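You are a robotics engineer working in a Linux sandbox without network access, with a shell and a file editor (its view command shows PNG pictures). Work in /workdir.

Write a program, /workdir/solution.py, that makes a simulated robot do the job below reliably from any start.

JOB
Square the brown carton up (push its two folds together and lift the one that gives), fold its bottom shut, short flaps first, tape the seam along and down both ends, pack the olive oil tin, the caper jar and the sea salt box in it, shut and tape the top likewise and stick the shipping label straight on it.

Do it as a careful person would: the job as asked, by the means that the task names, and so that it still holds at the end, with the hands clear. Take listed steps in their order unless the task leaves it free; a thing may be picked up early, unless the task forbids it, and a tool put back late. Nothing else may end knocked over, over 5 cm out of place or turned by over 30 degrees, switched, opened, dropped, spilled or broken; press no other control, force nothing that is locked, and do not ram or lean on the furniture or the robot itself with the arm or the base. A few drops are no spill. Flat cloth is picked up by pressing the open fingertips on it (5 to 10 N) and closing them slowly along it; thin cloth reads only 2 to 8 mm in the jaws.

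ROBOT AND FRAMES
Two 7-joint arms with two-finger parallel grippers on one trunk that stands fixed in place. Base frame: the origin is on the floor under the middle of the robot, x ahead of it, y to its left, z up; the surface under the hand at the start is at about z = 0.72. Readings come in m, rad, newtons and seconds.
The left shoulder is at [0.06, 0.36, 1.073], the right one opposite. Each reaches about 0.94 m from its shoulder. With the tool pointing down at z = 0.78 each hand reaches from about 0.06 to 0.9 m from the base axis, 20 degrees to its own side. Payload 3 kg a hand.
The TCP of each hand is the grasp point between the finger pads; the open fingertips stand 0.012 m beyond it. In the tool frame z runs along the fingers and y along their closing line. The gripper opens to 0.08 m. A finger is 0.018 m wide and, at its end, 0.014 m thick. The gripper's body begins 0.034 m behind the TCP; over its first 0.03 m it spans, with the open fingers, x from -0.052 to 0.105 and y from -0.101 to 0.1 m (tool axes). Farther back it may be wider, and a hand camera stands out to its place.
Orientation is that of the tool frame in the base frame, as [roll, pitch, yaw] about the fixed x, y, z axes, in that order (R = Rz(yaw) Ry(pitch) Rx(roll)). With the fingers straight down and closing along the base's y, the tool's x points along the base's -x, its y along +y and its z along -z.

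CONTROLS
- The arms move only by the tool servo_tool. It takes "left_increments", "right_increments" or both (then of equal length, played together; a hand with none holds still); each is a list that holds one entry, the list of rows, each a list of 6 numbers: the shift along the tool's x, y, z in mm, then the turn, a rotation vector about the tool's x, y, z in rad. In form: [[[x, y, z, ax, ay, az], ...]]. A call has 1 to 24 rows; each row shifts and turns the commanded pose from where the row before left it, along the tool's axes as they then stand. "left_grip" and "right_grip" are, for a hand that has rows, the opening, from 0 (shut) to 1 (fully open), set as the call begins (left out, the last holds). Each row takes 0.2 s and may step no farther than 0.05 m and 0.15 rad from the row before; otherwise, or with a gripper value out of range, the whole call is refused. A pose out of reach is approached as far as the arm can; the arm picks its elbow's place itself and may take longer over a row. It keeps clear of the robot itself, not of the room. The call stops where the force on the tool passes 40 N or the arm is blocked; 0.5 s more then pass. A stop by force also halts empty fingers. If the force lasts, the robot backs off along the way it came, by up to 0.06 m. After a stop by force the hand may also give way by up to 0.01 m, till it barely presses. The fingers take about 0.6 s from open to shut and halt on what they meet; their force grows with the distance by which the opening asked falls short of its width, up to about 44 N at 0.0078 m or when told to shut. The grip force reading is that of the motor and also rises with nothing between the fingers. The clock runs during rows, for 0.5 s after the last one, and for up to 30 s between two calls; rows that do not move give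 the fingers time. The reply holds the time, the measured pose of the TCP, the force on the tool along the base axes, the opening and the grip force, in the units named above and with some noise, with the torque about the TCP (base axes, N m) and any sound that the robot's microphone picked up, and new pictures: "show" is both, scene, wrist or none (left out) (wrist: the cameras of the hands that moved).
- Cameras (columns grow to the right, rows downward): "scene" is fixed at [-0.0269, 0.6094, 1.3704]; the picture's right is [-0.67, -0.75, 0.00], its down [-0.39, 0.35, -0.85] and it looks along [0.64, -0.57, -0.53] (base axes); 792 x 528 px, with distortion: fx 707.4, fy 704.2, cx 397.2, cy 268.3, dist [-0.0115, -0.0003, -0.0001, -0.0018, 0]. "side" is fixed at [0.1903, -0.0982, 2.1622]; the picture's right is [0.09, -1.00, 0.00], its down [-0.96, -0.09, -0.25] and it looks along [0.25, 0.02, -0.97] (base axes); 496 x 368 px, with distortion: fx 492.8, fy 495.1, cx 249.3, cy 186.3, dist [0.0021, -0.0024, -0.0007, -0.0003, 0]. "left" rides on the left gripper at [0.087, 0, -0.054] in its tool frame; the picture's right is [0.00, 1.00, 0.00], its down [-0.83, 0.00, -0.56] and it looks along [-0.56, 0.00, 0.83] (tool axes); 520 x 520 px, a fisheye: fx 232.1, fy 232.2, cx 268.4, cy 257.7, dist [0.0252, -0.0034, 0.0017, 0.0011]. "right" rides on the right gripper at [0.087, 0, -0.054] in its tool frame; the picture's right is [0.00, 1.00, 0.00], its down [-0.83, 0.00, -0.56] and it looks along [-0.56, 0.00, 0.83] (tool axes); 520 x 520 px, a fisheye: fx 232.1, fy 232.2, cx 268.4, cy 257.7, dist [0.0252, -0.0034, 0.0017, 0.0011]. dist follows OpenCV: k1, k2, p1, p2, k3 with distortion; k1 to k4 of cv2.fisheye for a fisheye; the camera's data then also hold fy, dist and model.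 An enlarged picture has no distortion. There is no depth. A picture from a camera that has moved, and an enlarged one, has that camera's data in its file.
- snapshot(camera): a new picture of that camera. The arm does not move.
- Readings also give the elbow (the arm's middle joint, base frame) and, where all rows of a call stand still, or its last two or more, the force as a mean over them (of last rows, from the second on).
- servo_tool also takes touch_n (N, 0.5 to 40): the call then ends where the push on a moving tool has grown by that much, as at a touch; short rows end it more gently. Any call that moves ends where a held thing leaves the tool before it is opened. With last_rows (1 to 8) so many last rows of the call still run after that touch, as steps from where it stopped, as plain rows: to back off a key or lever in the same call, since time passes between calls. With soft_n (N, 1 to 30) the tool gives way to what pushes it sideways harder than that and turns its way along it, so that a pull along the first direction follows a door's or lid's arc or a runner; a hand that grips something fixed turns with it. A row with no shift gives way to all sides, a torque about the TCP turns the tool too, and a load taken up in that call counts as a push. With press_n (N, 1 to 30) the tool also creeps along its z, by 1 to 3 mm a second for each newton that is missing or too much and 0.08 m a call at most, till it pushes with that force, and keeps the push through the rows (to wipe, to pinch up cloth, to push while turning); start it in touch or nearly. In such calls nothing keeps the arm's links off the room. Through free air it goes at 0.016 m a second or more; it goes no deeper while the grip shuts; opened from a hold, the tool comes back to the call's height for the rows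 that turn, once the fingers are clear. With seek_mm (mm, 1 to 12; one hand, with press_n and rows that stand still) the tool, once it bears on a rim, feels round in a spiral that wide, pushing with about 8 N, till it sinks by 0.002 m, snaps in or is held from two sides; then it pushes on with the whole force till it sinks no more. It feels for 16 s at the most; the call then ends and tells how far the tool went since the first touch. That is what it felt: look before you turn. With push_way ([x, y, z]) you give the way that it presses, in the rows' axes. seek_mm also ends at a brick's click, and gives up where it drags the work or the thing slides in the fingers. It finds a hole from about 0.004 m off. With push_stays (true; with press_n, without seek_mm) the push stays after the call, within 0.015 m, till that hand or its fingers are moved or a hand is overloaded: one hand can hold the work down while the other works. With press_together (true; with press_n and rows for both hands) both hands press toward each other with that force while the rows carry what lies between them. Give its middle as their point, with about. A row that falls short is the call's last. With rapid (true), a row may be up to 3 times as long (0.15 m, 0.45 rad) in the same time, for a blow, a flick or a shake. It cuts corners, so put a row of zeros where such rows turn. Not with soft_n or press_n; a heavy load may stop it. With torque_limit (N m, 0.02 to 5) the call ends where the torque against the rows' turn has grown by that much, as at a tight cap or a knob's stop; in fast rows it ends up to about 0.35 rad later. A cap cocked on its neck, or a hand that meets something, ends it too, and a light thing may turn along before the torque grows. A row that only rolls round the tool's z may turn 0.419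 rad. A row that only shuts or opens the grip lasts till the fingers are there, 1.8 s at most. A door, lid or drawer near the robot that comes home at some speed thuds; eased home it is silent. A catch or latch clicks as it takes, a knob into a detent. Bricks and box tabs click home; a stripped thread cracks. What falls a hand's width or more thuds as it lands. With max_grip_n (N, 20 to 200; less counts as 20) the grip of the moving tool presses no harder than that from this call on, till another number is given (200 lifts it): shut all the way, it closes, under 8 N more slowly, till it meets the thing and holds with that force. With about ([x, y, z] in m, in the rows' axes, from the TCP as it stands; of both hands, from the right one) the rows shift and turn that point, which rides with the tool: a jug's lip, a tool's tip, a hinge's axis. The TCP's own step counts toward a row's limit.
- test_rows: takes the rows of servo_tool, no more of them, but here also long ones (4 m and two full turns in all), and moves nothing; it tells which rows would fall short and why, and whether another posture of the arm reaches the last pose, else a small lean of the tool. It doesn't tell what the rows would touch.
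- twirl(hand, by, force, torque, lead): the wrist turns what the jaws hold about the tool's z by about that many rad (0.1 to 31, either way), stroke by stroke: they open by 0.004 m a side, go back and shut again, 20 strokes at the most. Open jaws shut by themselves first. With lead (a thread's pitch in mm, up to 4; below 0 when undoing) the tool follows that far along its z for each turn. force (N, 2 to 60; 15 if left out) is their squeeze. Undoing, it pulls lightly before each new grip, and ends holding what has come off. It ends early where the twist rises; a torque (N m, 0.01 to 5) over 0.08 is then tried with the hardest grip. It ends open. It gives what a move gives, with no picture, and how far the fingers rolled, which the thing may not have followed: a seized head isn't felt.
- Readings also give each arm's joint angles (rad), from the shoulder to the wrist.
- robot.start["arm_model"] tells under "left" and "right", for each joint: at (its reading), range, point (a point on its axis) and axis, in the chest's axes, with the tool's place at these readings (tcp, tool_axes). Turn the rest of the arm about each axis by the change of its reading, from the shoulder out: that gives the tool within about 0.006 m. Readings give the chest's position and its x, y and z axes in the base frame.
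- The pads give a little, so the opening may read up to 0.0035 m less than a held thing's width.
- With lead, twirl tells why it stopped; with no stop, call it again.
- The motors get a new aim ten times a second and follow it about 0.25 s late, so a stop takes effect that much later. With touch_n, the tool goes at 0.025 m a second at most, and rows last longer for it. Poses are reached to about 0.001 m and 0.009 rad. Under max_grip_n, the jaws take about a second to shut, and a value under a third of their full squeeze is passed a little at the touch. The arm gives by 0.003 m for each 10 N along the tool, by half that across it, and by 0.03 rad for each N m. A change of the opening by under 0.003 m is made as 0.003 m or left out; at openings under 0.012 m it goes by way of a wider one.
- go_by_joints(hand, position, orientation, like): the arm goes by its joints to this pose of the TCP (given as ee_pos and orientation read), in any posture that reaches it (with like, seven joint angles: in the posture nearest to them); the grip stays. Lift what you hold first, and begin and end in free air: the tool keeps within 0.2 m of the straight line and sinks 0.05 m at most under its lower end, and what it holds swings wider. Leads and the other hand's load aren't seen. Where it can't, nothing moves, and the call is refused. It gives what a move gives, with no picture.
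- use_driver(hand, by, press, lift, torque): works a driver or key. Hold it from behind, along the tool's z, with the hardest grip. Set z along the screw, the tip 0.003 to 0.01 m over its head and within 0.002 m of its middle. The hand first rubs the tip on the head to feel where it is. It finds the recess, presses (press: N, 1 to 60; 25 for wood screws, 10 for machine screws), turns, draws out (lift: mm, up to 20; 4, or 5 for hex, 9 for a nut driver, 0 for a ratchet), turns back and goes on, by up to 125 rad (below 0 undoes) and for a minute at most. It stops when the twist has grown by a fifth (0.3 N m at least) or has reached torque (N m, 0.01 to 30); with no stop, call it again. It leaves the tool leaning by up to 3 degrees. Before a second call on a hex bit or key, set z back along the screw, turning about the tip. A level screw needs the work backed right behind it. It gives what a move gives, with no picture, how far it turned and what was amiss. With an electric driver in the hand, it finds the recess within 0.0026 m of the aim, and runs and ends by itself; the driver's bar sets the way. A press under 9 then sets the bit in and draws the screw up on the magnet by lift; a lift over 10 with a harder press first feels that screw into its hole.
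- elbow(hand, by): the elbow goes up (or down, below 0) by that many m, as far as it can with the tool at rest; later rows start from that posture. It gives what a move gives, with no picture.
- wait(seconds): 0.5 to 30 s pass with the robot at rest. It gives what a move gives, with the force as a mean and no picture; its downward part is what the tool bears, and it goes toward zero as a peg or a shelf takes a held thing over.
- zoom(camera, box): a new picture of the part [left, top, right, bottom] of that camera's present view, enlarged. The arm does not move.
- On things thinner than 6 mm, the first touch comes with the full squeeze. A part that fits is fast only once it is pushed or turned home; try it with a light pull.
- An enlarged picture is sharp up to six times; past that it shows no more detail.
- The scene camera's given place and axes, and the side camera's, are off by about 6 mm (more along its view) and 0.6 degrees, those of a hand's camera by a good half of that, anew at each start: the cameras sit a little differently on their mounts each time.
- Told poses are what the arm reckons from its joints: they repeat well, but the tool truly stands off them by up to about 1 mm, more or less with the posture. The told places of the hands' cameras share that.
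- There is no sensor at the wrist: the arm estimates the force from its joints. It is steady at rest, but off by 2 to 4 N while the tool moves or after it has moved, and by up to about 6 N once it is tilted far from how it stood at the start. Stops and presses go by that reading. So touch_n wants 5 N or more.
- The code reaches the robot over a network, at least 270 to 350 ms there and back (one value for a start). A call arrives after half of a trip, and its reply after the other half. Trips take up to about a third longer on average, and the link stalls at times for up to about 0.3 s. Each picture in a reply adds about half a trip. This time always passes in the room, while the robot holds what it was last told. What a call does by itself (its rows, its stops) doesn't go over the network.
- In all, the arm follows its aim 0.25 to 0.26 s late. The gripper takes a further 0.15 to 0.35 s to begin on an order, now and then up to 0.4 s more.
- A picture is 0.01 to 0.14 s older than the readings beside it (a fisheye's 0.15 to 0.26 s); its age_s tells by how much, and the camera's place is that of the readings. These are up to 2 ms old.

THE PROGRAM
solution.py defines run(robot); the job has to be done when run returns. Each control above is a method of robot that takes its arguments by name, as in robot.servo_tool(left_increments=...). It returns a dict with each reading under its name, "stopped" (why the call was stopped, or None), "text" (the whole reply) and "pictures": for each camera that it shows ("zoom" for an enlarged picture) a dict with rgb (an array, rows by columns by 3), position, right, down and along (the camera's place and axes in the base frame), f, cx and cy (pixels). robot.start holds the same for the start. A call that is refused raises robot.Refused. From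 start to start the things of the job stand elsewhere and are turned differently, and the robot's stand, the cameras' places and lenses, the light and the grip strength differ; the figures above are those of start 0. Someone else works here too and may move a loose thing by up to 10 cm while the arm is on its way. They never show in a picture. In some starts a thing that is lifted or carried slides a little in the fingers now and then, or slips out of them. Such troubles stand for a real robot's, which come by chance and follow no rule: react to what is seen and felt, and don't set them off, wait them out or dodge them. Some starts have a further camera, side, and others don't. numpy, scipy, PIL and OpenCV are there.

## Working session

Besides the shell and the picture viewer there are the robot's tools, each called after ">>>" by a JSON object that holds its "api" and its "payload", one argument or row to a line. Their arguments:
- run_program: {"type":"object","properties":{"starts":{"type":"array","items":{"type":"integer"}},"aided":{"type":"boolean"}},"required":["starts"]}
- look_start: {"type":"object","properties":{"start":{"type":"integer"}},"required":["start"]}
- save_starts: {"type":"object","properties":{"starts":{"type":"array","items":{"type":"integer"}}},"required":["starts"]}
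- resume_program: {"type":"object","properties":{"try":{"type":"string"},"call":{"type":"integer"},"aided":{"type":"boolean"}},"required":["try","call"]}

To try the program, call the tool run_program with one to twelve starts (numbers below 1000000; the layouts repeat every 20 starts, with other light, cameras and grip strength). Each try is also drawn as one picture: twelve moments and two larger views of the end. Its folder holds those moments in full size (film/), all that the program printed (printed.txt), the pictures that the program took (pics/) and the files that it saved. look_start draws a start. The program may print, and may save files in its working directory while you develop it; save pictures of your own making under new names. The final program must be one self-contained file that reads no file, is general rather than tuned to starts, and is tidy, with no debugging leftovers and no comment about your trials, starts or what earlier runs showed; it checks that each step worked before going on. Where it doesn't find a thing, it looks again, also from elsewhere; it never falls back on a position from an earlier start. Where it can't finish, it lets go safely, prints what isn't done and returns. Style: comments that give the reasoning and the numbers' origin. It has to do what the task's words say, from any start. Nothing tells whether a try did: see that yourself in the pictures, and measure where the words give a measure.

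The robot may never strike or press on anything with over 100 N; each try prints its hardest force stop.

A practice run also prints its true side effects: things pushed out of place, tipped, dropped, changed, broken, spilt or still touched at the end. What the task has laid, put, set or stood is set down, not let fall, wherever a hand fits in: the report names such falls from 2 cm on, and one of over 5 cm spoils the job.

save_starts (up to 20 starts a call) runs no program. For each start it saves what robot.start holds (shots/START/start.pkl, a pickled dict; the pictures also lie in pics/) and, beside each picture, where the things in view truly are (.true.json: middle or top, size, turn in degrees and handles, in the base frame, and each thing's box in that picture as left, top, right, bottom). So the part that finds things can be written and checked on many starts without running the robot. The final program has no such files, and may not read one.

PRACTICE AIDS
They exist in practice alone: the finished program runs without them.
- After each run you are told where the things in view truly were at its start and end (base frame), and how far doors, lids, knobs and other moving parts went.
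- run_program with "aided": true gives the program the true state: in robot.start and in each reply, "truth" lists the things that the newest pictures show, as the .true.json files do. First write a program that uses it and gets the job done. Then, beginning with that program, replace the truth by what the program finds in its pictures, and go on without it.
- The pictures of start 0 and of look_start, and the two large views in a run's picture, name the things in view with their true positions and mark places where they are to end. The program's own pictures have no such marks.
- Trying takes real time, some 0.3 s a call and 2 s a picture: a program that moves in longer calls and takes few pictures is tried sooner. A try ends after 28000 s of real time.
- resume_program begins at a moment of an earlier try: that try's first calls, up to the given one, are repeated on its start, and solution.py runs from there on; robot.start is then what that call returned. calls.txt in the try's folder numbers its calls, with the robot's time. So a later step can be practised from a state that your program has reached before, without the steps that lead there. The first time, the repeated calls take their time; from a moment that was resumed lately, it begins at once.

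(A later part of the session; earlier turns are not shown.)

```bash
cd /workdir/dev; cat src/e_room.py
```

```text
# ---------------------------------------------------------------- room to work

def dots(blocks, spacing=0.015):
    """Points all over the surfaces of these blocks."""
    points = []
    for corner, *edges in blocks:
        ticks = [np.linspace(0, 1, int(np.linalg.norm(edge) / spacing) + 2) for edge in edges]
        grid = np.stack(np.meshgrid(*ticks), -1).reshape(-1, 3)
        points.append(corner + grid[(grid % 1 == 0).any(1)] @ edges)
    return np.vstack(points)


# In tool axes, from the robot's description and its pictures: the body, the
# plug opposite the camera, the camera, and the wrist behind them.
HAND = dots(np.vstack([cuboid((0, 0, -0.044), (0.05, 0.202, 0.02)), cuboid((0, 0, -0.08), (0.064, 0.202, 0.045)),
                       cuboid((-0.04, 0, -0.075), (0.024, 0.04, 0.05)), cuboid((0.0875, 0, -0.054), (0.035, 0.036, 0.036))]))
WRIST = dots(cuboid((0, 0, -0.19), (0.1, 0.1, 0.17)), 0.03)
FINGER = dots(np.vstack([cuboid((0, 0.007, 0), (0.018, 0.014, 0.024)), cuboid((0, 0.013, -0.025), (0.021, 0.026, 0.018))]))
GUN_BODY = np.vstack([cuboid((0, 0, 0), (0.13, 0.022, 0.032)), disc(GUN_ROLL, 0.055, 0.058),
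                      cuboid((0.2, -0.015, 0), (0.09, 0.04, 0.058), rot(Z, -30))])


def hand_dots(poses, opening=OPEN):
    finger = FINGER + Y * opening / 2
    local = np.vstack([HAND, WRIST, finger, finger * (1, -1, 1)])
    return np.vstack([position + local @ turn.T for position, turn in poses])


def thinned(*clouds):
    """One point for each cube of 8 mm, and only those lower than the leaflet's top, the highest thing there."""
    points = np.vstack(clouds)
    points = points[points[:, 2] < TABLE + 0.28]
    return points[np.unique(np.round(points / 0.008), axis=0, return_index=True)[1]]


def prism(place, x, y, top, corners=4):
    """An upright solid as the rows (normal, offset) of its faces; x and y are half its sides."""
    faces = [(*Z, top)]
    for k in range(corners):
        normal = rot(Z, place.yaw + 360 * k / corners) @ X
        faces.append((*normal, normal @ place.origin + (y if k % 2 else x)))
    return np.array(faces)


def good_solid(name, place):
    length, width, height = GOODS[name]
    if name == TIN:                             # its spout stands out by 12 mm at +x
        return prism(place.shifted(0.006, 0), length / 2 + 0.006, width / 2, TABLE + height)
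    return prism(place, length / 2, width / 2, TABLE + height, 8 if name == JAR else 4)


def gap(points, solid):
    return float((points @ solid[:, :3].T - solid[:, 3]).max(1).min()) if len(points) else 1.0


def nearness(room):
    """Coming within 20 mm of a thing costs more the nearer it is, and 4 mm is too near."""
    return (max(0.02 - room, 0) / 0.008) ** 2 + 100 * (room < 0.004)


# What it costs to set a good aside: the larger, the harder it is to find room for it.
PRICES = {JAR: 3, SALT: 5, TIN: 7}

# What to do, the goods that are in its way, the points that it passes through, and its cost.
Plan = collections.namedtuple('Plan', 'choice blocking points cost')


class Room:
    """Where the things on the table stand, and how near a set of points comes to them."""

    def __init__(self, front, left, right):
        self.front, self.left, self.right = front, left, right
        self.goods, self.gun, self.label, self.leaflet = {}, None, None, None
        self.stuck = set()                      # goods for which there is no other place

    def on_table(self, x, y, margin=0.0):
        return self.front + margin < x < self.front + 0.7 - margin and self.right + margin < y < self.left - margin

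    def solids(self):
        slope = vec(-0.8, 0, 0.6)               # the leaflet leans back by 37 degrees
        foot, left, right = self.leaflet or (self.front + 0.4, self.left - 0.25, self.right)
        return {
            'leaflet': np.array([(*slope, slope @ vec(foot, 0, TABLE)), (*Y, left), (*-Y, -right), (*Z, TABLE + 0.265)]),
            # The feeder, with the label that juts out of it.
            'feeder': prism(self.label.shifted(0.0275, 0), 0.0595, 0.06, LABEL_Z),
            'label': np.vstack([prism(self.label, LABEL_L / 2, LABEL_W / 2, LABEL_Z), (*-Z, 0.003 - LABEL_Z)]),
            'roll': prism(self.gun.shifted(*GUN_ROLL[:2]), 0.055, 0.055, TABLE + 0.058, 8),
            'handle': prism(self.gun, 0.065, 0.012, TABLE + 0.046),
            'nose': prism(self.gun.shifted(0.2, -0.015, -30), 0.045, 0.02, TABLE + 0.058),
            # On the next table low lids lie from 0.055 m beyond the edge on, and tall pots from 0.125 m.
            'lids': np.array([(*-Y, -self.left - 0.055), (*Z, TABLE + 0.026)]),
            'pots': np.array([(*-Y, -self.left - 0.125), (*Z, TABLE + 0.1)]),
            **{name: good_solid(name, place) for name, place in self.goods.items()}}

    @staticmethod
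    def gaps(points, solids):
        low = points[points[:, 2] < TABLE + 0.13]
        return {name: gap(points if name == 'leaflet' else low, solid) for name, solid in solids.items()}

    def choose(self, options, skip=(), extra=None, dearer=1.0, later=None):
        """The best of (cost, choice, points) options, where points is a function; returns a Plan.

        Goods may be in the way at a price, since they can be set aside. later
        tells what a choice will cost in later steps.
        """
        solids = {name: solid for name, solid in {**self.solids(), **(extra or {})}.items() if name not in skip}
        prices = {name: price * dearer for name, price in PRICES.items() if name not in self.stuck}
        best = Plan(None, [], None, 50.0)
        for cost, choice, points in sorted(options, key=lambda option: option[0]):
            if cost >= best.cost:
                break
            points, blocking = points(), []
            for name, room in self.gaps(points, solids).items():
                price = prices.get(name, math.inf) + max(0.004 - room, 0) / 0.01
                if price < nearness(room):
                    blocking.append(name)
                cost += min(price, nearness(room))
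            if cost < best.cost and later:
                cost += later(choice)
            if cost < best.cost:
                best = Plan(choice, blocking, points, cost)
        return best


def around(place, reach, step=0.01):
    ticks = np.arange(-reach, reach + 1e-6, step)
    return [(place.origin[0] + x, place.origin[1] + y) for x in ticks for y in ticks]


def between(a, b, count):
    return [Place(*(a.numbers + (b.numbers - a.numbers) * k), a.origin[2]) for k in np.linspace(0, 1, count)]


def sweep(cloud, *places):
    return lambda: np.vstack([place.level(0).spread(cloud) for place in places])


def carton_dots(rim, lower, skew=0, long=0):
    return dots(standing_carton(rim, lower)(vec(0, 0, 0, skew, 0, long, 0, long)), 0.02)


def taping_way(box):
    """The gun's frames where it reaches farthest out."""
    r = ROLLER_R
    return [gun_at(box, *spot) for spot in ((END + r + 0.012, -0.04, -25), (END + 0.03, 0.02, -25), (END, r, -25),
                                            (-END - r, -0.052, 54), (-END - 0.03, -0.052, 40))]


class Clouds:
    """All that the carton, the hands and the gun pass through in each step, about a place at the origin."""

    def __init__(self):
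        here = Place(0, 0, 0)
        upended, upright = here.level(RIM_UPENDED), here.level(RIM_UPRIGHT)
        self.flat = thinned(dots(lying_carton(vec(0, 0, 0, 2)), 0.02))
        self.squaring = thinned(
            self.flat, dots(lying_carton(vec(0, -SQUARE_DRIFT, 0, 60)), 0.02),
            hand_dots([pose for rise, slack in ((2, 0.021), (14, 0), (25, 0), (40, 0), (56, 0), (60, 0.02))
                       for pose in squaring(here, rise, slack)], 0.05),
            hand_dots([level_pinch(here, vec(x, -SQUARE_DRIFT - 0.07, TABLE + 0.125), 0) for x in (-0.1, -0.15)], 0.04))
        self.upended = thinned(carton_dots(RIM_UPENDED, 0))
        self.skewed = thinned(self.upended, carton_dots(RIM_UPENDED, 0, skew=32),
                              hand_dots([short_push(upended, s, bend) for s in (1, -1) for bend in (0, 150)]))
        gun = dots(GUN_BODY, 0.02)
        taping = [np.vstack([origin + gun @ axes.T for origin, axes in taping_way(box)]
                            + [hand_dots([hold_side(box, -0.008), long_press(box, 1, 90), long_press(box, -1, 90)])])
                  for box in (upended, upright)]
        self.bottom = thinned(self.upended, taping[0])
        self.top = thinned(taping[1], *(carton_dots(RIM_UPRIGHT, 90, long=bend) for bend in (-90, -115, -140)),
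                           hand_dots([splaying(upright, s, -140) for s in (1, -1)], 0.06))
        clamps = [clamping(upended, s, room) for s in (1, -1) for room in (0, 0.03)]
        middle = upended.level(RIM_UPENDED - HEIGHT / 2)
        self.clamping = thinned(self.upended, hand_dots(clamps, 0.05))
        self.on_end = thinned(dots(carton_on_end(np.zeros(7)), 0.02), hand_dots(
            [carried(pose, middle.origin, quarter_turn(middle, here.level(TABLE + END)))[-1] for pose in clamps], 0.05))
        self.nudging = thinned(dots(cuboid((0, 0, TABLE + 0.053), (2 * END, 0.148, 0.106)), 0.02),
                               hand_dots([nudging(upright, s, room) for s in (1, -1) for room in (0, 0.02)]))


def taping_places(room):
    """(cost, place) where the right arm can roll the gun over the carton and down both ends.

    By the arm's model that takes 0.42 to 0.5 m from its shoulder: nearer, the
    gun's handle meets the arm, farther, the arm is stretched. The seam has to
    point somewhat left of the line from the shoulder, the more so the nearer.
    """
    for distance, bearing in itertools.product(np.arange(0.42, 0.501, 0.01), np.arange(4, 42, 1.5)):
        x, y, _ = SHOULDER[RIGHT] + rot(Z, bearing) @ X * distance
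        overhang = room.front + 0.1 - x         # the roller presses 0.085 m before the middle
        if overhang < 0.01:
            cost = ((distance - 0.455) / 0.025) ** 2 + ((bearing - 21) / 14) ** 2 + (max(overhang + 0.02, 0) / 0.02) ** 2
            yield cost, Place(x, y, 25 + 0.7 * bearing - 130 * (distance - 0.44))


def plan_squaring(room, clouds, flat):
    """Where to slide the flat carton so that both hands fit at its folds."""
    def passing(place):
        # At the start it may lie nearer to a thing than is otherwise allowed.
        return np.vstack([sweep(clouds.squaring, place)(), sweep(clouds.flat * (0.97, 0.97, 1), *between(flat, place, 4)[1:])()])

    options = []
    for (x, y), turn in itertools.product(around(flat, 0.15, 0.015), (0, -12, 12, -24, 24, -36, 36)):
        place = Place(x, y, flat.yaw + turn)
        under = [place.at(-HEIGHT / 2, side) for side in (HALF_L, -HALF_L - 2 * HALF_W)]
        # Where the left wrist is when it comes to pinch the risen carton's flap, swung to the left.
        # By test_rows it meets the trunk before x = 0.08 and the right arm's base beyond y = -0.17.
        wrist = backed(level_pinch(place, place.at(-0.145, -SQUARE_DRIFT - 0.06), -35), 0.207)[0]
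        spare = min(wrist[0] - 0.08, wrist[1] + 0.17)
        if all(room.on_table(*point[:2]) for point in under) and spare > 0 and abs(place.yaw) < 36:
            way = place.apart(flat) + abs(turn) * 0.004
            cost = (way > 0.001) * 0.6 + way / 0.08 + (max(0.04 - spare, 0) / 0.025) ** 2 + (place.yaw / 30) ** 2
            options.append((cost, place, lambda place=place: passing(place)))
    return room.choose(options)


def plan_sliding(room, flat, goal):
    """Where on the flat carton, and turned how, the two hands clear the things beside it."""
    def passing(aside, swings):
        return hand_dots([sliding(place, s, aside, swing) for place in between(flat, goal, 4) for s, swing in zip((1, -1), swings)])
    swings = (0, 45, -45, 90, -90)
    return room.choose([(abs(aside) * 20 + (abs(left) + abs(right)) / 200, (aside, left, right),
                         lambda aside=aside, left=left, right=right: passing(aside, (left, right)))
                        for aside in (0, 0.025, -0.025) for left in swings for right in swings])


def plan_bottom(room, clouds):
    """Where to tape the bottom; from there the carton is also turned on the spot to yaw 0."""
    def turning(place):
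        return np.vstack([sweep(clouds.bottom, place)(),
                          sweep(clouds.upended, *between(place, Place(*place.origin[:2], 0), 4)[1:])()])
    return room.choose([(cost, place, lambda place=place: turning(place)) for cost, place in taping_places(room)])


def plan_short_flaps(room, clouds, station):
    """Near the station, with the seam across the robot so that each hand has one end."""
    def shifting(place):
        return np.vstack([sweep(clouds.skewed, place)(), sweep(clouds.upended, *between(place, station, 5)[1:-1])()])
    places = [Place(x, y, yaw) for x, y in around(station, 0.08, 0.02) for yaw in (70, 80, 90) if x > room.front + 0.1]
    return room.choose([((place.apart(station) / 0.06) ** 2 + abs(place.yaw - 80) / 30, place,
                         lambda place=place: shifting(place)) for place in places])


def plan_clamping(room, clouds, station):
    """The smooth fingers can turn the carton and push it across its seam, but not along it."""
    places = [Place(*station.origin[:2], yaw).shifted(0, aside)
              for yaw in (0, -10, 10) for aside in np.arange(-0.1, 0.121, 0.01)]
    return room.choose([(place.apart(station) / 0.08 + abs(place.yaw) / 15, place, sweep(clouds.clamping, place))
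                        for place in places])


def plan_on_end(room, clouds, near):
    places = [Place(x, y, yaw) for x, y in around(near, 0.12, 0.015) for yaw in (-10, 0) if x > max(room.front + 0.06, 0.42)]
    return room.choose([((place.apart(near) / 0.1) ** 2 + (max(0.5 - place.origin[0], 0) / 0.08) ** 2 + abs(place.yaw + 10) / 40,
                         place, sweep(clouds.on_end, place)) for place in places])


def plan_top(room, clouds):
    """Where to pack the carton and tape its top; its splayed flaps should leave room to take the goods."""
    return room.choose([(cost, place, sweep(clouds.top, place)) for cost, place in taping_places(room)],
                       later=lambda box: sum(min(PRICES[name], crowding(room, name, place, box))
                                             for name, place in room.goods.items()))


def plan_labelling(room, clouds, box):
    """Where to push the shut carton so that the hand gets past it to the label."""
    fetching = hand_dots(sum(label_way(room.label), []), 0.04)
    options = []
    for yaw, aside in itertools.product(box.yaw + vec(0, -15, 15, -30, -45), np.arange(-0.2, 0.201, 0.01)):
        place = Place(*box.origin[:2], yaw, RIM_UPRIGHT).shifted(0, aside)
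        room_left = gap(fetching, prism(place, END, HALF_W + BOARD, RIM_UPRIGHT + BOARD))
        if room_left > 0.012 and room.on_table(*place.origin[:2], 0.08):
            way = abs(aside) + abs(yaw - box.yaw) * 0.003
            if way < 0.001:
                return Plan(box, [], None, 0)
            turned = Place(*box.origin[:2], yaw)
            options.append((way / 0.08 + max(0.03 - room_left, 0) / 0.01, place,
                            sweep(clouds.nudging, *between(box, turned, 3), *between(turned, place, 4)[1:])))
    return room.choose(options)


# How each good is taken and laid in. The hand's body is wider than the carton, so
# the fingertips stop 0.06 m over its floor. The tin is therefore held at one end,
# picked with a lean and laid in without, so that its far end touches down first.
# The jar stands at the near end, where the hand has to lean away from the short
# flap, and the salt box lies on the tin.
Packing = collections.namedtuple('Packing', 'behind depth pick_lean put_lean x z force')
PACKING = {TIN: Packing(0.048, 0.015, -14, 0, -0.008, TABLE + 0.062, 30),
           JAR: Packing(0, 0.015, 16, 16, -0.072, TABLE + 0.069, 25),
           SALT: Packing(0.012, 0.017, 0, 0, -0.002, TABLE + 0.072, 20)}


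def good_grip(name, place, turn, lean, roll, packing):
    """The hand at a good, its camera turned so far from the good's x; at the middle unless it is for packing.

    A roll lifts one end of the hand's body over a neighbour; the good tips with the jaws as they shut.
    """
    behind = PACKING[name].behind if packing else 0
    return top_grip(place.shifted(0, 0, turn).shifted(-behind, 0), TABLE + GOODS[name][2] - PACKING[name].depth, lean, roll)


def reaching(pose):
    """The cost and the points of the left hand's coming down to this pose."""
    if not (within_reach(LEFT, pose) and within_reach(LEFT, raised(pose, 0.1))):
        return None
    return abs(yaw_of(LEFT, pose[1]) + 110) / 150, lambda: hand_dots([pose, raised(pose, 0.03), raised(pose, 0.06)], 0.074)


def grips(name, place, packing):
    """Options for taking a good; their choice is (turn, lean, roll)."""
    for grip in itertools.product(range(0, 360, 15 if name == JAR else 180),
                                  [PACKING[name].pick_lean] if packing else (0, 15, -15, 28, -28),
                                  (0, 8, -8, 15, -15) if name == SALT else (0,)):
        way = reaching(good_grip(name, place, *grip, packing))
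        if way:
            yield way[0] + abs(grip[1]) / 30 + abs(grip[2]) / 8, grip, way[1]


def plan_pick(room, name, carton, packing):
    """How to take a good; carton is the solid to keep off."""
    return room.choose(grips(name, room.goods[name], packing), skip=(name,), extra={'carton': carton},
                       dearer=2 if packing else math.inf)


def open_carton(box):
    """With its long flaps splayed."""
    return prism(box, END, HALF_W + BOARD + FLAP, RIM_UPRIGHT + 0.025)


def crowding(room, name, place, box):
    """What it costs to pack a good from that place into the carton there, the other goods left out."""
    return room.choose(grips(name, place, True), skip=GOODS, extra={'carton': open_carton(box)}).cost


def plan_parking(room, name, grip, carton, needed, wanted, box):
    """Where to set a good down: off the needed points, if possible off the wanted ones, and handy for packing at box."""
    start = room.goods[name]
    body = dots(cuboid((0, 0, TABLE + 0.03), (*vec(*GOODS[name][:2]) + 0.02, 0.06)))
    needed, wanted = (points[points[:, 2] < TABLE + 0.09] for points in (needed, wanted))
    options = []
    for x, y, turn in itertools.product(np.arange(room.front + 0.03, 0.8, 0.015), np.arange(room.left - 0.03, -0.2, -0.015),
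                                        range(-90, 91, 45 if name == JAR else 22)):
        place = Place(x, y, start.yaw + turn)
        solid, put = good_solid(name, place), reaching(good_grip(name, place, *grip[:2], 0, False))
        cost = put and place.apart(start) / 0.25 + put[0] + nearness(gap(needed, solid) - 0.004)
        if put and cost < 50:
            options.append((cost + min(nearness(gap(wanted, solid)), 3), place,
                            lambda place=place, put=put: np.vstack([put[1](), sweep(body, place)()])))
    return room.choose(options, skip=(name,), extra={'carton': carton}, dearer=math.inf,
                       later=lambda place: crowding(room, name, place, box))
```

```bash
cd /workdir/dev; sed -n 1,360p src/f_job.py
```

```text
# ---------------------------------------------------------------- the job

# The ways that the carton stands, in their order: its model, the height of its Place, how far the
# numbers of its shape (rise, or skew and bends) may be from what is expected, and the shapes that it rests in.
Posture = collections.namedtuple('Posture', 'model z spread shapes')
SHUT = (0, 90, 90, 90, 90)
POSTURES = {'lying': Posture(lying_carton, TABLE, (8,), ((2,), (22,), (40,), (59,))),
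            'upended': Posture(standing_carton(RIM_UPENDED, 0), RIM_UPENDED, (6, 15, 10, 15, 10),
                               ((31, 0, 0, 0, 0), (0, 82, 0, 82, 0), (0, 88, 45, 88, 45), SHUT)),
            'on end': Posture(carton_on_end, TABLE + END, (4, 4, 4, 4), ((0, 0, 0, 0),)),
            'upright': Posture(standing_carton(RIM_UPRIGHT, 90), RIM_UPRIGHT, (2, 15, 10, 15, 10),
                               ((0, 0, 0, 0, 0), (0, 0, -77, 0, -77), (0, 55, 0, 55, 0), (0, 60, 25, 60, 25), SHUT))}
TRIES = 4


class Job:
    def __init__(self, robot):
        self.arms, self.clouds, self.eyes = Arms(robot), Clouds(), {}
        self.room = self.posture = self.box = self.shape = None
        self.station = self.packing_place = self.wanted = None
        self.put_back = None                    # while something is held: how to be rid of it safely

    # ------------------------------------------------------------ troubles

    def do(self, name, step):
        """Do a step; after a trouble, let go, look where things are now and do it again from there."""
        postures = list(POSTURES)[list(POSTURES).index(self.posture):][:2] if self.posture else []
        for attempt in range(TRIES):
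            try:
                if attempt and postures:
                    self.find_carton(postures)
                return step()
            except Trouble as trouble:
                print(f'{name}: {trouble}')
                self.let_go()
        raise Trouble(f'{name} failed {TRIES} times')

    def let_go(self):
        arms = self.arms
        put_back, self.put_back = self.put_back, None
        try:
            if put_back:
                put_back()
        except Trouble:
            self.set_down(*(hand for hand in HANDS if arms.reading[hand + '_finger_force'] > 10))
        for hand in HANDS:
            with contextlib.suppress(Trouble):
                if arms.aim[hand][0][2] < CLEAR - 0.1:
                    arms.move(**{hand: backed(arms.aim[hand], 0.05)}, step=0.01)
            with contextlib.suppress(Trouble):
                arms.rise(hand)

    def set_down(self, *hands):
        """Lower what these hands hold till it bears on something, and open them."""
        arms = self.arms
        with contextlib.suppress(Trouble):
            if hands:
                drop = TABLE + 0.02 - min(arms.aim[hand][0][2] for hand in hands)
                arms.move(**{hand: raised(arms.aim[hand], drop) for hand in hands}, step=0.005, touch_n=7)
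        for hand in hands:
            arms.grip(hand, min(OPEN, arms.opening(hand) + 0.025))

    # ------------------------------------------------------------ looking

    def view(self, hand):
        picture = self.arms.call('snapshot', camera=hand)['pictures'][hand]
        if hand not in self.eyes:
            self.eyes[hand] = Eye(picture['rgb'])
        return View(picture, self.eyes[hand])

    def views_round(self, point, hands=HANDS):
        """Pictures of a point from the left and from the right."""
        self.arms.rise(*hands)
        for hand in hands:
            self.arms.ease(hand, vantage(point, 35 + 90 * SIDE[hand]))
        return [self.view(hand) for hand in hands]

    def seek(self, what, find, hand, near):
        """find(views) from over the place where a thing was, and failing that from higher up and other sides."""
        bearing = math.degrees(math.atan2(*(SHOULDER[hand] - near)[1::-1]))
        for turn, out, up in ((0, 0.06, 0.24), (0, 0.12, 0.4), (60, 0.1, 0.36), (-60, 0.1, 0.36)):
            pose = vantage(vec(*near[:2], TABLE), bearing + turn, out, up, lean=0)
            while not within_reach(hand, pose) and out < 0.4:
                out += 0.02
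                pose = vantage(vec(*near[:2], TABLE), bearing + turn, out, up, lean=0)
            with contextlib.suppress(Trouble):
                self.arms.ease(hand, pose)
            view = self.view(hand)
            place = find([view])
            if place:
                return place, view
        raise Trouble(f'the {what} is nowhere to be seen')

    def expect(self, posture, place, shape):
        self.posture, self.box, self.shape = posture, place.level(POSTURES[posture].z), vec(*shape)

    def carton_blocks(self):
        return POSTURES[self.posture].model(vec(*self.box.numbers, *self.shape))

    def carton_solid(self):
        corners = self.box.local(dots(self.carton_blocks(), 1))
        low, high = corners.min(0), corners.max(0)
        return prism(self.box.shifted(*(low + high)[:2] / 2), *(high - low)[:2] / 2, self.box.origin[2] + high[2])

    def locate(self, posture, guess, views):
        # Shut flaps show no edges of their own, and those of the tape would mislead them.
        spread = np.where(guess[3:] > 89, 0.01, posture.spread)
        return fit(posture.model, guess, (0.02, 0.02, 5, *spread), views, 'card', reaches=(16, 12, 8, 5, 3, 2, 2))

    def see_carton(self, hands=HANDS, views=None):
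        """Measure the carton, which has to be about as expected; returns the views."""
        corners = dots(self.carton_blocks(), 1)
        views = views or self.views_round(vec(*corners.mean(0)[:2], np.clip(corners[:, 2].max(), TABLE + 0.05, RIM_UPENDED)), hands)
        numbers, agree = self.locate(POSTURES[self.posture], vec(*self.box.numbers, *self.shape), views)
        if agree < 0.45:
            raise Trouble('the carton is not as expected')
        self.expect(self.posture, Place(*numbers[:3]), numbers[3:])
        return views

    def find_carton(self, postures):
        """Search for the carton in these postures: round where it was, then round the middle of the table."""
        room = self.room
        for near in (self.box, Place(room.front + 0.2, (room.left + room.right) / 2, self.box.yaw)):
            views = self.views_round(vec(*near.origin[:2], RIM_UPENDED))
            found = [(*self.locate(POSTURES[name], likeliest(POSTURES[name].model, shape, near, views), views), name)
                     for name in postures for shape in POSTURES[name].shapes]
            numbers, agree, name = max(found, key=lambda result: result[1])
            if agree > 0.45:
                self.expect(name, Place(*numbers[:3]), numbers[3:])
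                self.see_carton()
                return
        raise Trouble('the carton is nowhere to be seen')

    def hover(self, grip, **poses):
        """Go to poses over the carton and look once more: someone may have moved it meanwhile."""
        self.arms.go(grip=grip, rest=1, **poses)
        expected = vec(*self.box.numbers, *self.shape)
        numbers, agree = fit(POSTURES[self.posture].model, expected, (0.01, 0.01, 3, *np.ones_like(self.shape)),
                             [self.view(hand) for hand in poses], 'card', reaches=(12, 6, 3, 2))
        print('  hover', fm((numbers - expected)[:2] * 1000, 1), '%.1f a%.2f' % (numbers[2] - expected[2], agree))
        if agree < 0.25 or Place(*numbers[:3]).apart(self.box) > 0.008:
            raise Trouble('the carton has been moved')

    def survey(self):
        arms = self.arms
        arms.go(left=(vec(0.55, 0.1, 1.2), down(0)), right=(vec(0.55, -0.4, 1.2), down(0)), grip=OPEN, rest=1)
        wide = [self.view(hand) for hand in HANDS]
        self.room = room = Room(*find_table(wide))
        middle = vec(room.front + 0.2, (room.left + room.right) / 2, TABLE)
        flat = (find_flat_carton(wide[:1], room.on_table) or find_flat_carton(wide[1:], room.on_table)
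                or self.seek('carton', lambda views: find_flat_carton(views, room.on_table), RIGHT, middle)[0])
        # Seen with the hands turned in several ways, the carton tells how the cameras sit on them.
        near = self.views_round(flat.at(0, -HALF_W, 0.05))
        for eye in self.eyes.values():
            eye.mount[:] = 0
        numbers, agree = fit(lying_carton, vec(*flat.numbers, 2), (0.02, 0.02, 5, 0.1), wide + near, 'card', calibrate=True)
        if agree < 0.6:
            raise Trouble('the pictures of the carton do not agree')
        self.expect('lying', Place(*numbers[:3]), numbers[3:])

        def found(what, find, hand, aside):
            place = find(wide[hand == RIGHT:][:1]) or find(wide + near)
            if not place:
                arms.park(LEFT if hand == RIGHT else RIGHT)
                place = self.seek(what, find, hand, middle + vec(0.08, aside, 0))[0]
            return place
        room.gun = found('tape gun', lambda views: find_gun(views, room.on_table), RIGHT, -0.28)
        room.label = found('label', lambda views: find_label(views, room.on_table), LEFT, 0.15)
        for name in GOODS:
            room.goods[name] = found(name, lambda views: find_good(name, views, room.on_table), LEFT, 0.28)
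        room.leaflet = find_leaflet(wide[1], room) or find_leaflet(wide[0], room)
        bottom, top = plan_bottom(room, self.clouds), plan_top(room, self.clouds)
        if bottom.choice is None or top.choice is None:
            raise Trouble('there is no room to tape the carton')
        self.station, self.packing_place = bottom.choice, top.choice
        plans = bottom, top, plan_short_flaps(room, self.clouds, self.station), plan_clamping(room, self.clouds, self.station)
        self.wanted = np.vstack([plan.points for plan in plans if plan.choice])

    # ------------------------------------------------------------ the goods

    def cleared(self, planner, *arguments):
        """The planner's choice, with the goods that are in its way set aside."""
        self.room.stuck = set()
        while True:
            plan = planner(self.room, *arguments)
            if plan.choice is None:
                raise Trouble(f'there is no room ({planner.__name__})')
            stuck = next((name for name in plan.blocking if not self.set_aside(name, plan.points)), None)
            if not stuck:
                return plan.choice
            self.room.stuck.add(stuck)

    def see_good(self, name):
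        self.arms.park(RIGHT)
        self.room.goods[name], view = self.seek(name, lambda views: find_good(name, views, self.room.on_table),
                                                LEFT, self.room.goods[name].origin)
        return view

    def take(self, name, view, grip, packing):
        """Grip the good that was just found in this view, and lift it off the table."""
        arms, goods = self.arms, self.room.goods
        pose = good_grip(name, goods[name], *grip, packing)
        arms.go(left=[raised(pose, 0.2), raised(pose, 0.09)], grip=0.074, rest=1)
        place = refit(good_model(name, GOODS[name]), goods[name], GOOD_TINTS[name], view, self.view(LEFT))
        if not place:
            raise Trouble(f'the {name} has been moved')
        goods[name] = place
        pose = good_grip(name, place, *grip, packing)
        arms.move(left=raised(pose, 0.05), step=0.02)
        arms.move(left=pose, step=0.01)
        self.put_back = lambda: self.put(name, good_grip(name, place, *grip[:2], 0, packing), 1.0)
        arms.grip(LEFT, 0, max_grip_n=PACKING[name].force)
        arms.move(left=raised(pose, 0.03), step=0.01)
        self.check_held(name)

    def check_held(self, name):
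        if abs(self.arms.opening(LEFT) - GOODS[name][1]) > 0.006:
            self.put_back = None
            self.arms.grip(LEFT, 0.074, max_grip_n=200)
            raise Trouble(f'the {name} is not between the fingers')

    def put(self, name, pose, height):
        """Carry a good over at that height and set it down; if it has slid in the fingers, it touches early."""
        arms = self.arms
        arms.move(left=raised(arms.aim[LEFT], height - arms.aim[LEFT][0][2]), step=0.03)
        self.check_held(name)
        arms.go(left=raised(pose, height - pose[0][2]), step=0.03, turn=0.1)
        self.check_held(name)
        arms.move(left=raised(pose, 0.05), step=0.015)
        arms.move(left=pose, step=CREEP, touch_n=10)
        pose, self.put_back = arms.aim[LEFT], None
        arms.grip(LEFT, GOODS[name][1] + 0.007, max_grip_n=200)
        arms.move(left=raised(pose, 0.04), step=0.01)
        arms.rise(LEFT)

    def set_aside(self, name, needed):
        """Move a good off the needed points; False if it can't be taken or has nowhere to go."""
        room = self.room
        view = self.see_good(name)
        grip = plan_pick(room, name, self.carton_solid(), False).choice
        spot = grip and plan_parking(room, name, grip, self.carton_solid(), needed, self.wanted, self.packing_place).choice
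        if spot:
            self.take(name, view, grip, False)
            self.put(name, raised(good_grip(name, spot, *grip[:2], 0, False), 0.001), TABLE + 0.2)
            room.goods[name] = spot
        return bool(spot)

    def pack(self, name):
        room, packing = self.room, PACKING[name]
        if name in room.goods:
            view = self.see_good(name)
            plan = plan_pick(room, name, open_carton(self.box), True)
            if plan.choice is None or plan.blocking:
                if plan.choice is None:
                    self.set_aside(name, dots(self.carton_blocks()))
                self.cleared(plan_pick, name, open_carton(self.box), True)
                view = self.see_good(name)
                plan = plan_pick(room, name, open_carton(self.box), True)
            if plan.choice is None or plan.blocking:
                raise Trouble(f'the hand does not fit at the {name}')
            self.take(name, view, plan.choice, True)
            # A tin that goes in spout first is longer by the spout on that side.
            x = packing.x - 0.012 * (name == TIN and plan.choice[0] == 0)
            self.put(name, top_grip(self.box.shifted(x, 0), packing.z, packing.put_lean), 1.0)
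        was = room.goods.pop(name, None)
        if not lies_in(name, self.box, self.see_carton()):
            room.goods[name] = was or self.box
            raise Trouble(f'the {name} is not in the carton')

    # ------------------------------------------------------------ squaring and turning

    def slide_flat(self):
        """Slide the flat carton, under both hands, to where they fit at its folds."""
        arms = self.arms
        for _ in range(5):
            goal = self.cleared(plan_squaring, self.clouds, self.box)
            flat = self.box
            if goal.apart(flat) < 0.001 and abs(goal.yaw - flat.yaw) < 1:
                return
            aside, *swings = self.cleared(plan_sliding, flat, goal)

            def hands(s, at):
                return sliding(at[0], s, aside, swings[s < 0], at[1])
            self.hover(OPEN, left=hands(1, (flat, 0.1)), right=hands(-1, (flat, 0.1)))
            arms.both(hands, [(flat, 0.02)], step=0.02)
            arms.both(hands, [(flat, 0)], step=CREEP, rest=1)
            arms.both(hands, [(place, 0) for place in between(flat, goal, 5)[1:]], step=0.01, turn=0.05, rest=1)
            arms.both(hands, [(goal, 0.02)], step=0.01)
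            self.box = goal
            self.see_carton()
        raise Trouble('the flat carton does not slide')

    def square(self):
        arms = self.arms
        if self.shape[0] < 6:
            self.slide_flat()
        start = self.shape[0]
        if start >= 45:
            return
        flat = self.box.shifted(0, drift(start))

        def hands(s, at):
            return squaring(flat, *at)[s < 0]
        self.hover(0.05, left=raised(hands(1, (start, 0.021)), 0.1), right=raised(hands(-1, (start, 0.021)), 0.1))
        arms.both(lambda s, z: raised(hands(s, (start, 0.021)), z), [0.03], step=0.02)
        arms.both(hands, [(start, 0.021)], step=0.005)
        arms.both(hands, [(start, 0)], step=0.002, rest=2)
        # The creases spring back by half, so the walls go to 121 degrees to rest at about 60.
        rises = [rise for rise in (*range(3, 10), *range(10, 71, 2), *range(73, 122, 3)) if rise > start]
        arms.both(hands, [(rise, 0) for rise in (*rises, *range(118, 69, -3), 67, 64, 62, 60)])
        arms.move(left=moved(arms.aim[LEFT], flat.y * 0.02 + Z * 0.01),
                  right=moved(arms.aim[RIGHT], -flat.y * 0.03 - Z * 0.005), step=CREEP)
        arms.move(left=moved(arms.aim[LEFT], flat.y * 0.02 + Z * 0.15), right=moved(arms.aim[RIGHT], -flat.y * 0.03 + Z * 0.08))
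        self.expect('lying', flat.shifted(0, -SQUARE_DRIFT), [59])
        self.see_carton()
        if self.shape[0] < 45:
            raise Trouble('the carton did not rise')

    def pinch_flap(self):
        self.put_back = lambda: self.set_down(LEFT)
        self.arms.grip(LEFT, 0)
        self.check_flap()

    def check_flap(self):
        if not 0.0015 < self.arms.opening(LEFT) < 0.008:
            self.put_back = None
            self.arms.grip(LEFT, 0.03)
            raise Trouble('the flap is not between the fingers')

    def tip_over(self, middle, point, end):
        """Pinch the level flap at point and swing the carton under the hand, from middle to end."""
        arms = self.arms
        arms.park(RIGHT)
        arms.ease(LEFT, (vec(*point[:2], CLEAR) + vec(-0.03, 0.05, 0), down(-90)))
        way = quarter_turn(middle, end)
        for swing in (-20, -35, -8, -50):
            pinch = level_pinch(middle, point, swing)
            before = moved(pinch, -middle.x * 0.045)
            approach = [(before[0] + Z * 0.15 - middle.x * 0.02, rot(middle.y, 40) @ pinch[1]), before]
            if arms.can(LEFT, [*approach, pinch, *carried(pinch, middle.origin, way)]):
                break
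        else:
            raise Trouble('the arm cannot turn the carton from where it is')
        self.hover(0.04, left=approach)
        arms.move(left=pinch, step=SLOW)
        self.pinch_flap()
        poses = carried(pinch, middle.origin, way)
        for part in (poses[:2], poses[2:]):
            arms.move(left=part, step=0.018, turn=0.1)
            self.check_flap()
        arms.move(left=raised(arms.aim[LEFT], -0.011), step=0.003, rest=1)
        self.put_back = None
        arms.grip(LEFT, 0.03)
        arms.move(left=raised(arms.aim[LEFT], 0.05), step=0.02)

    def upend(self):
        if self.posture != 'lying':
            return
        self.square()
```

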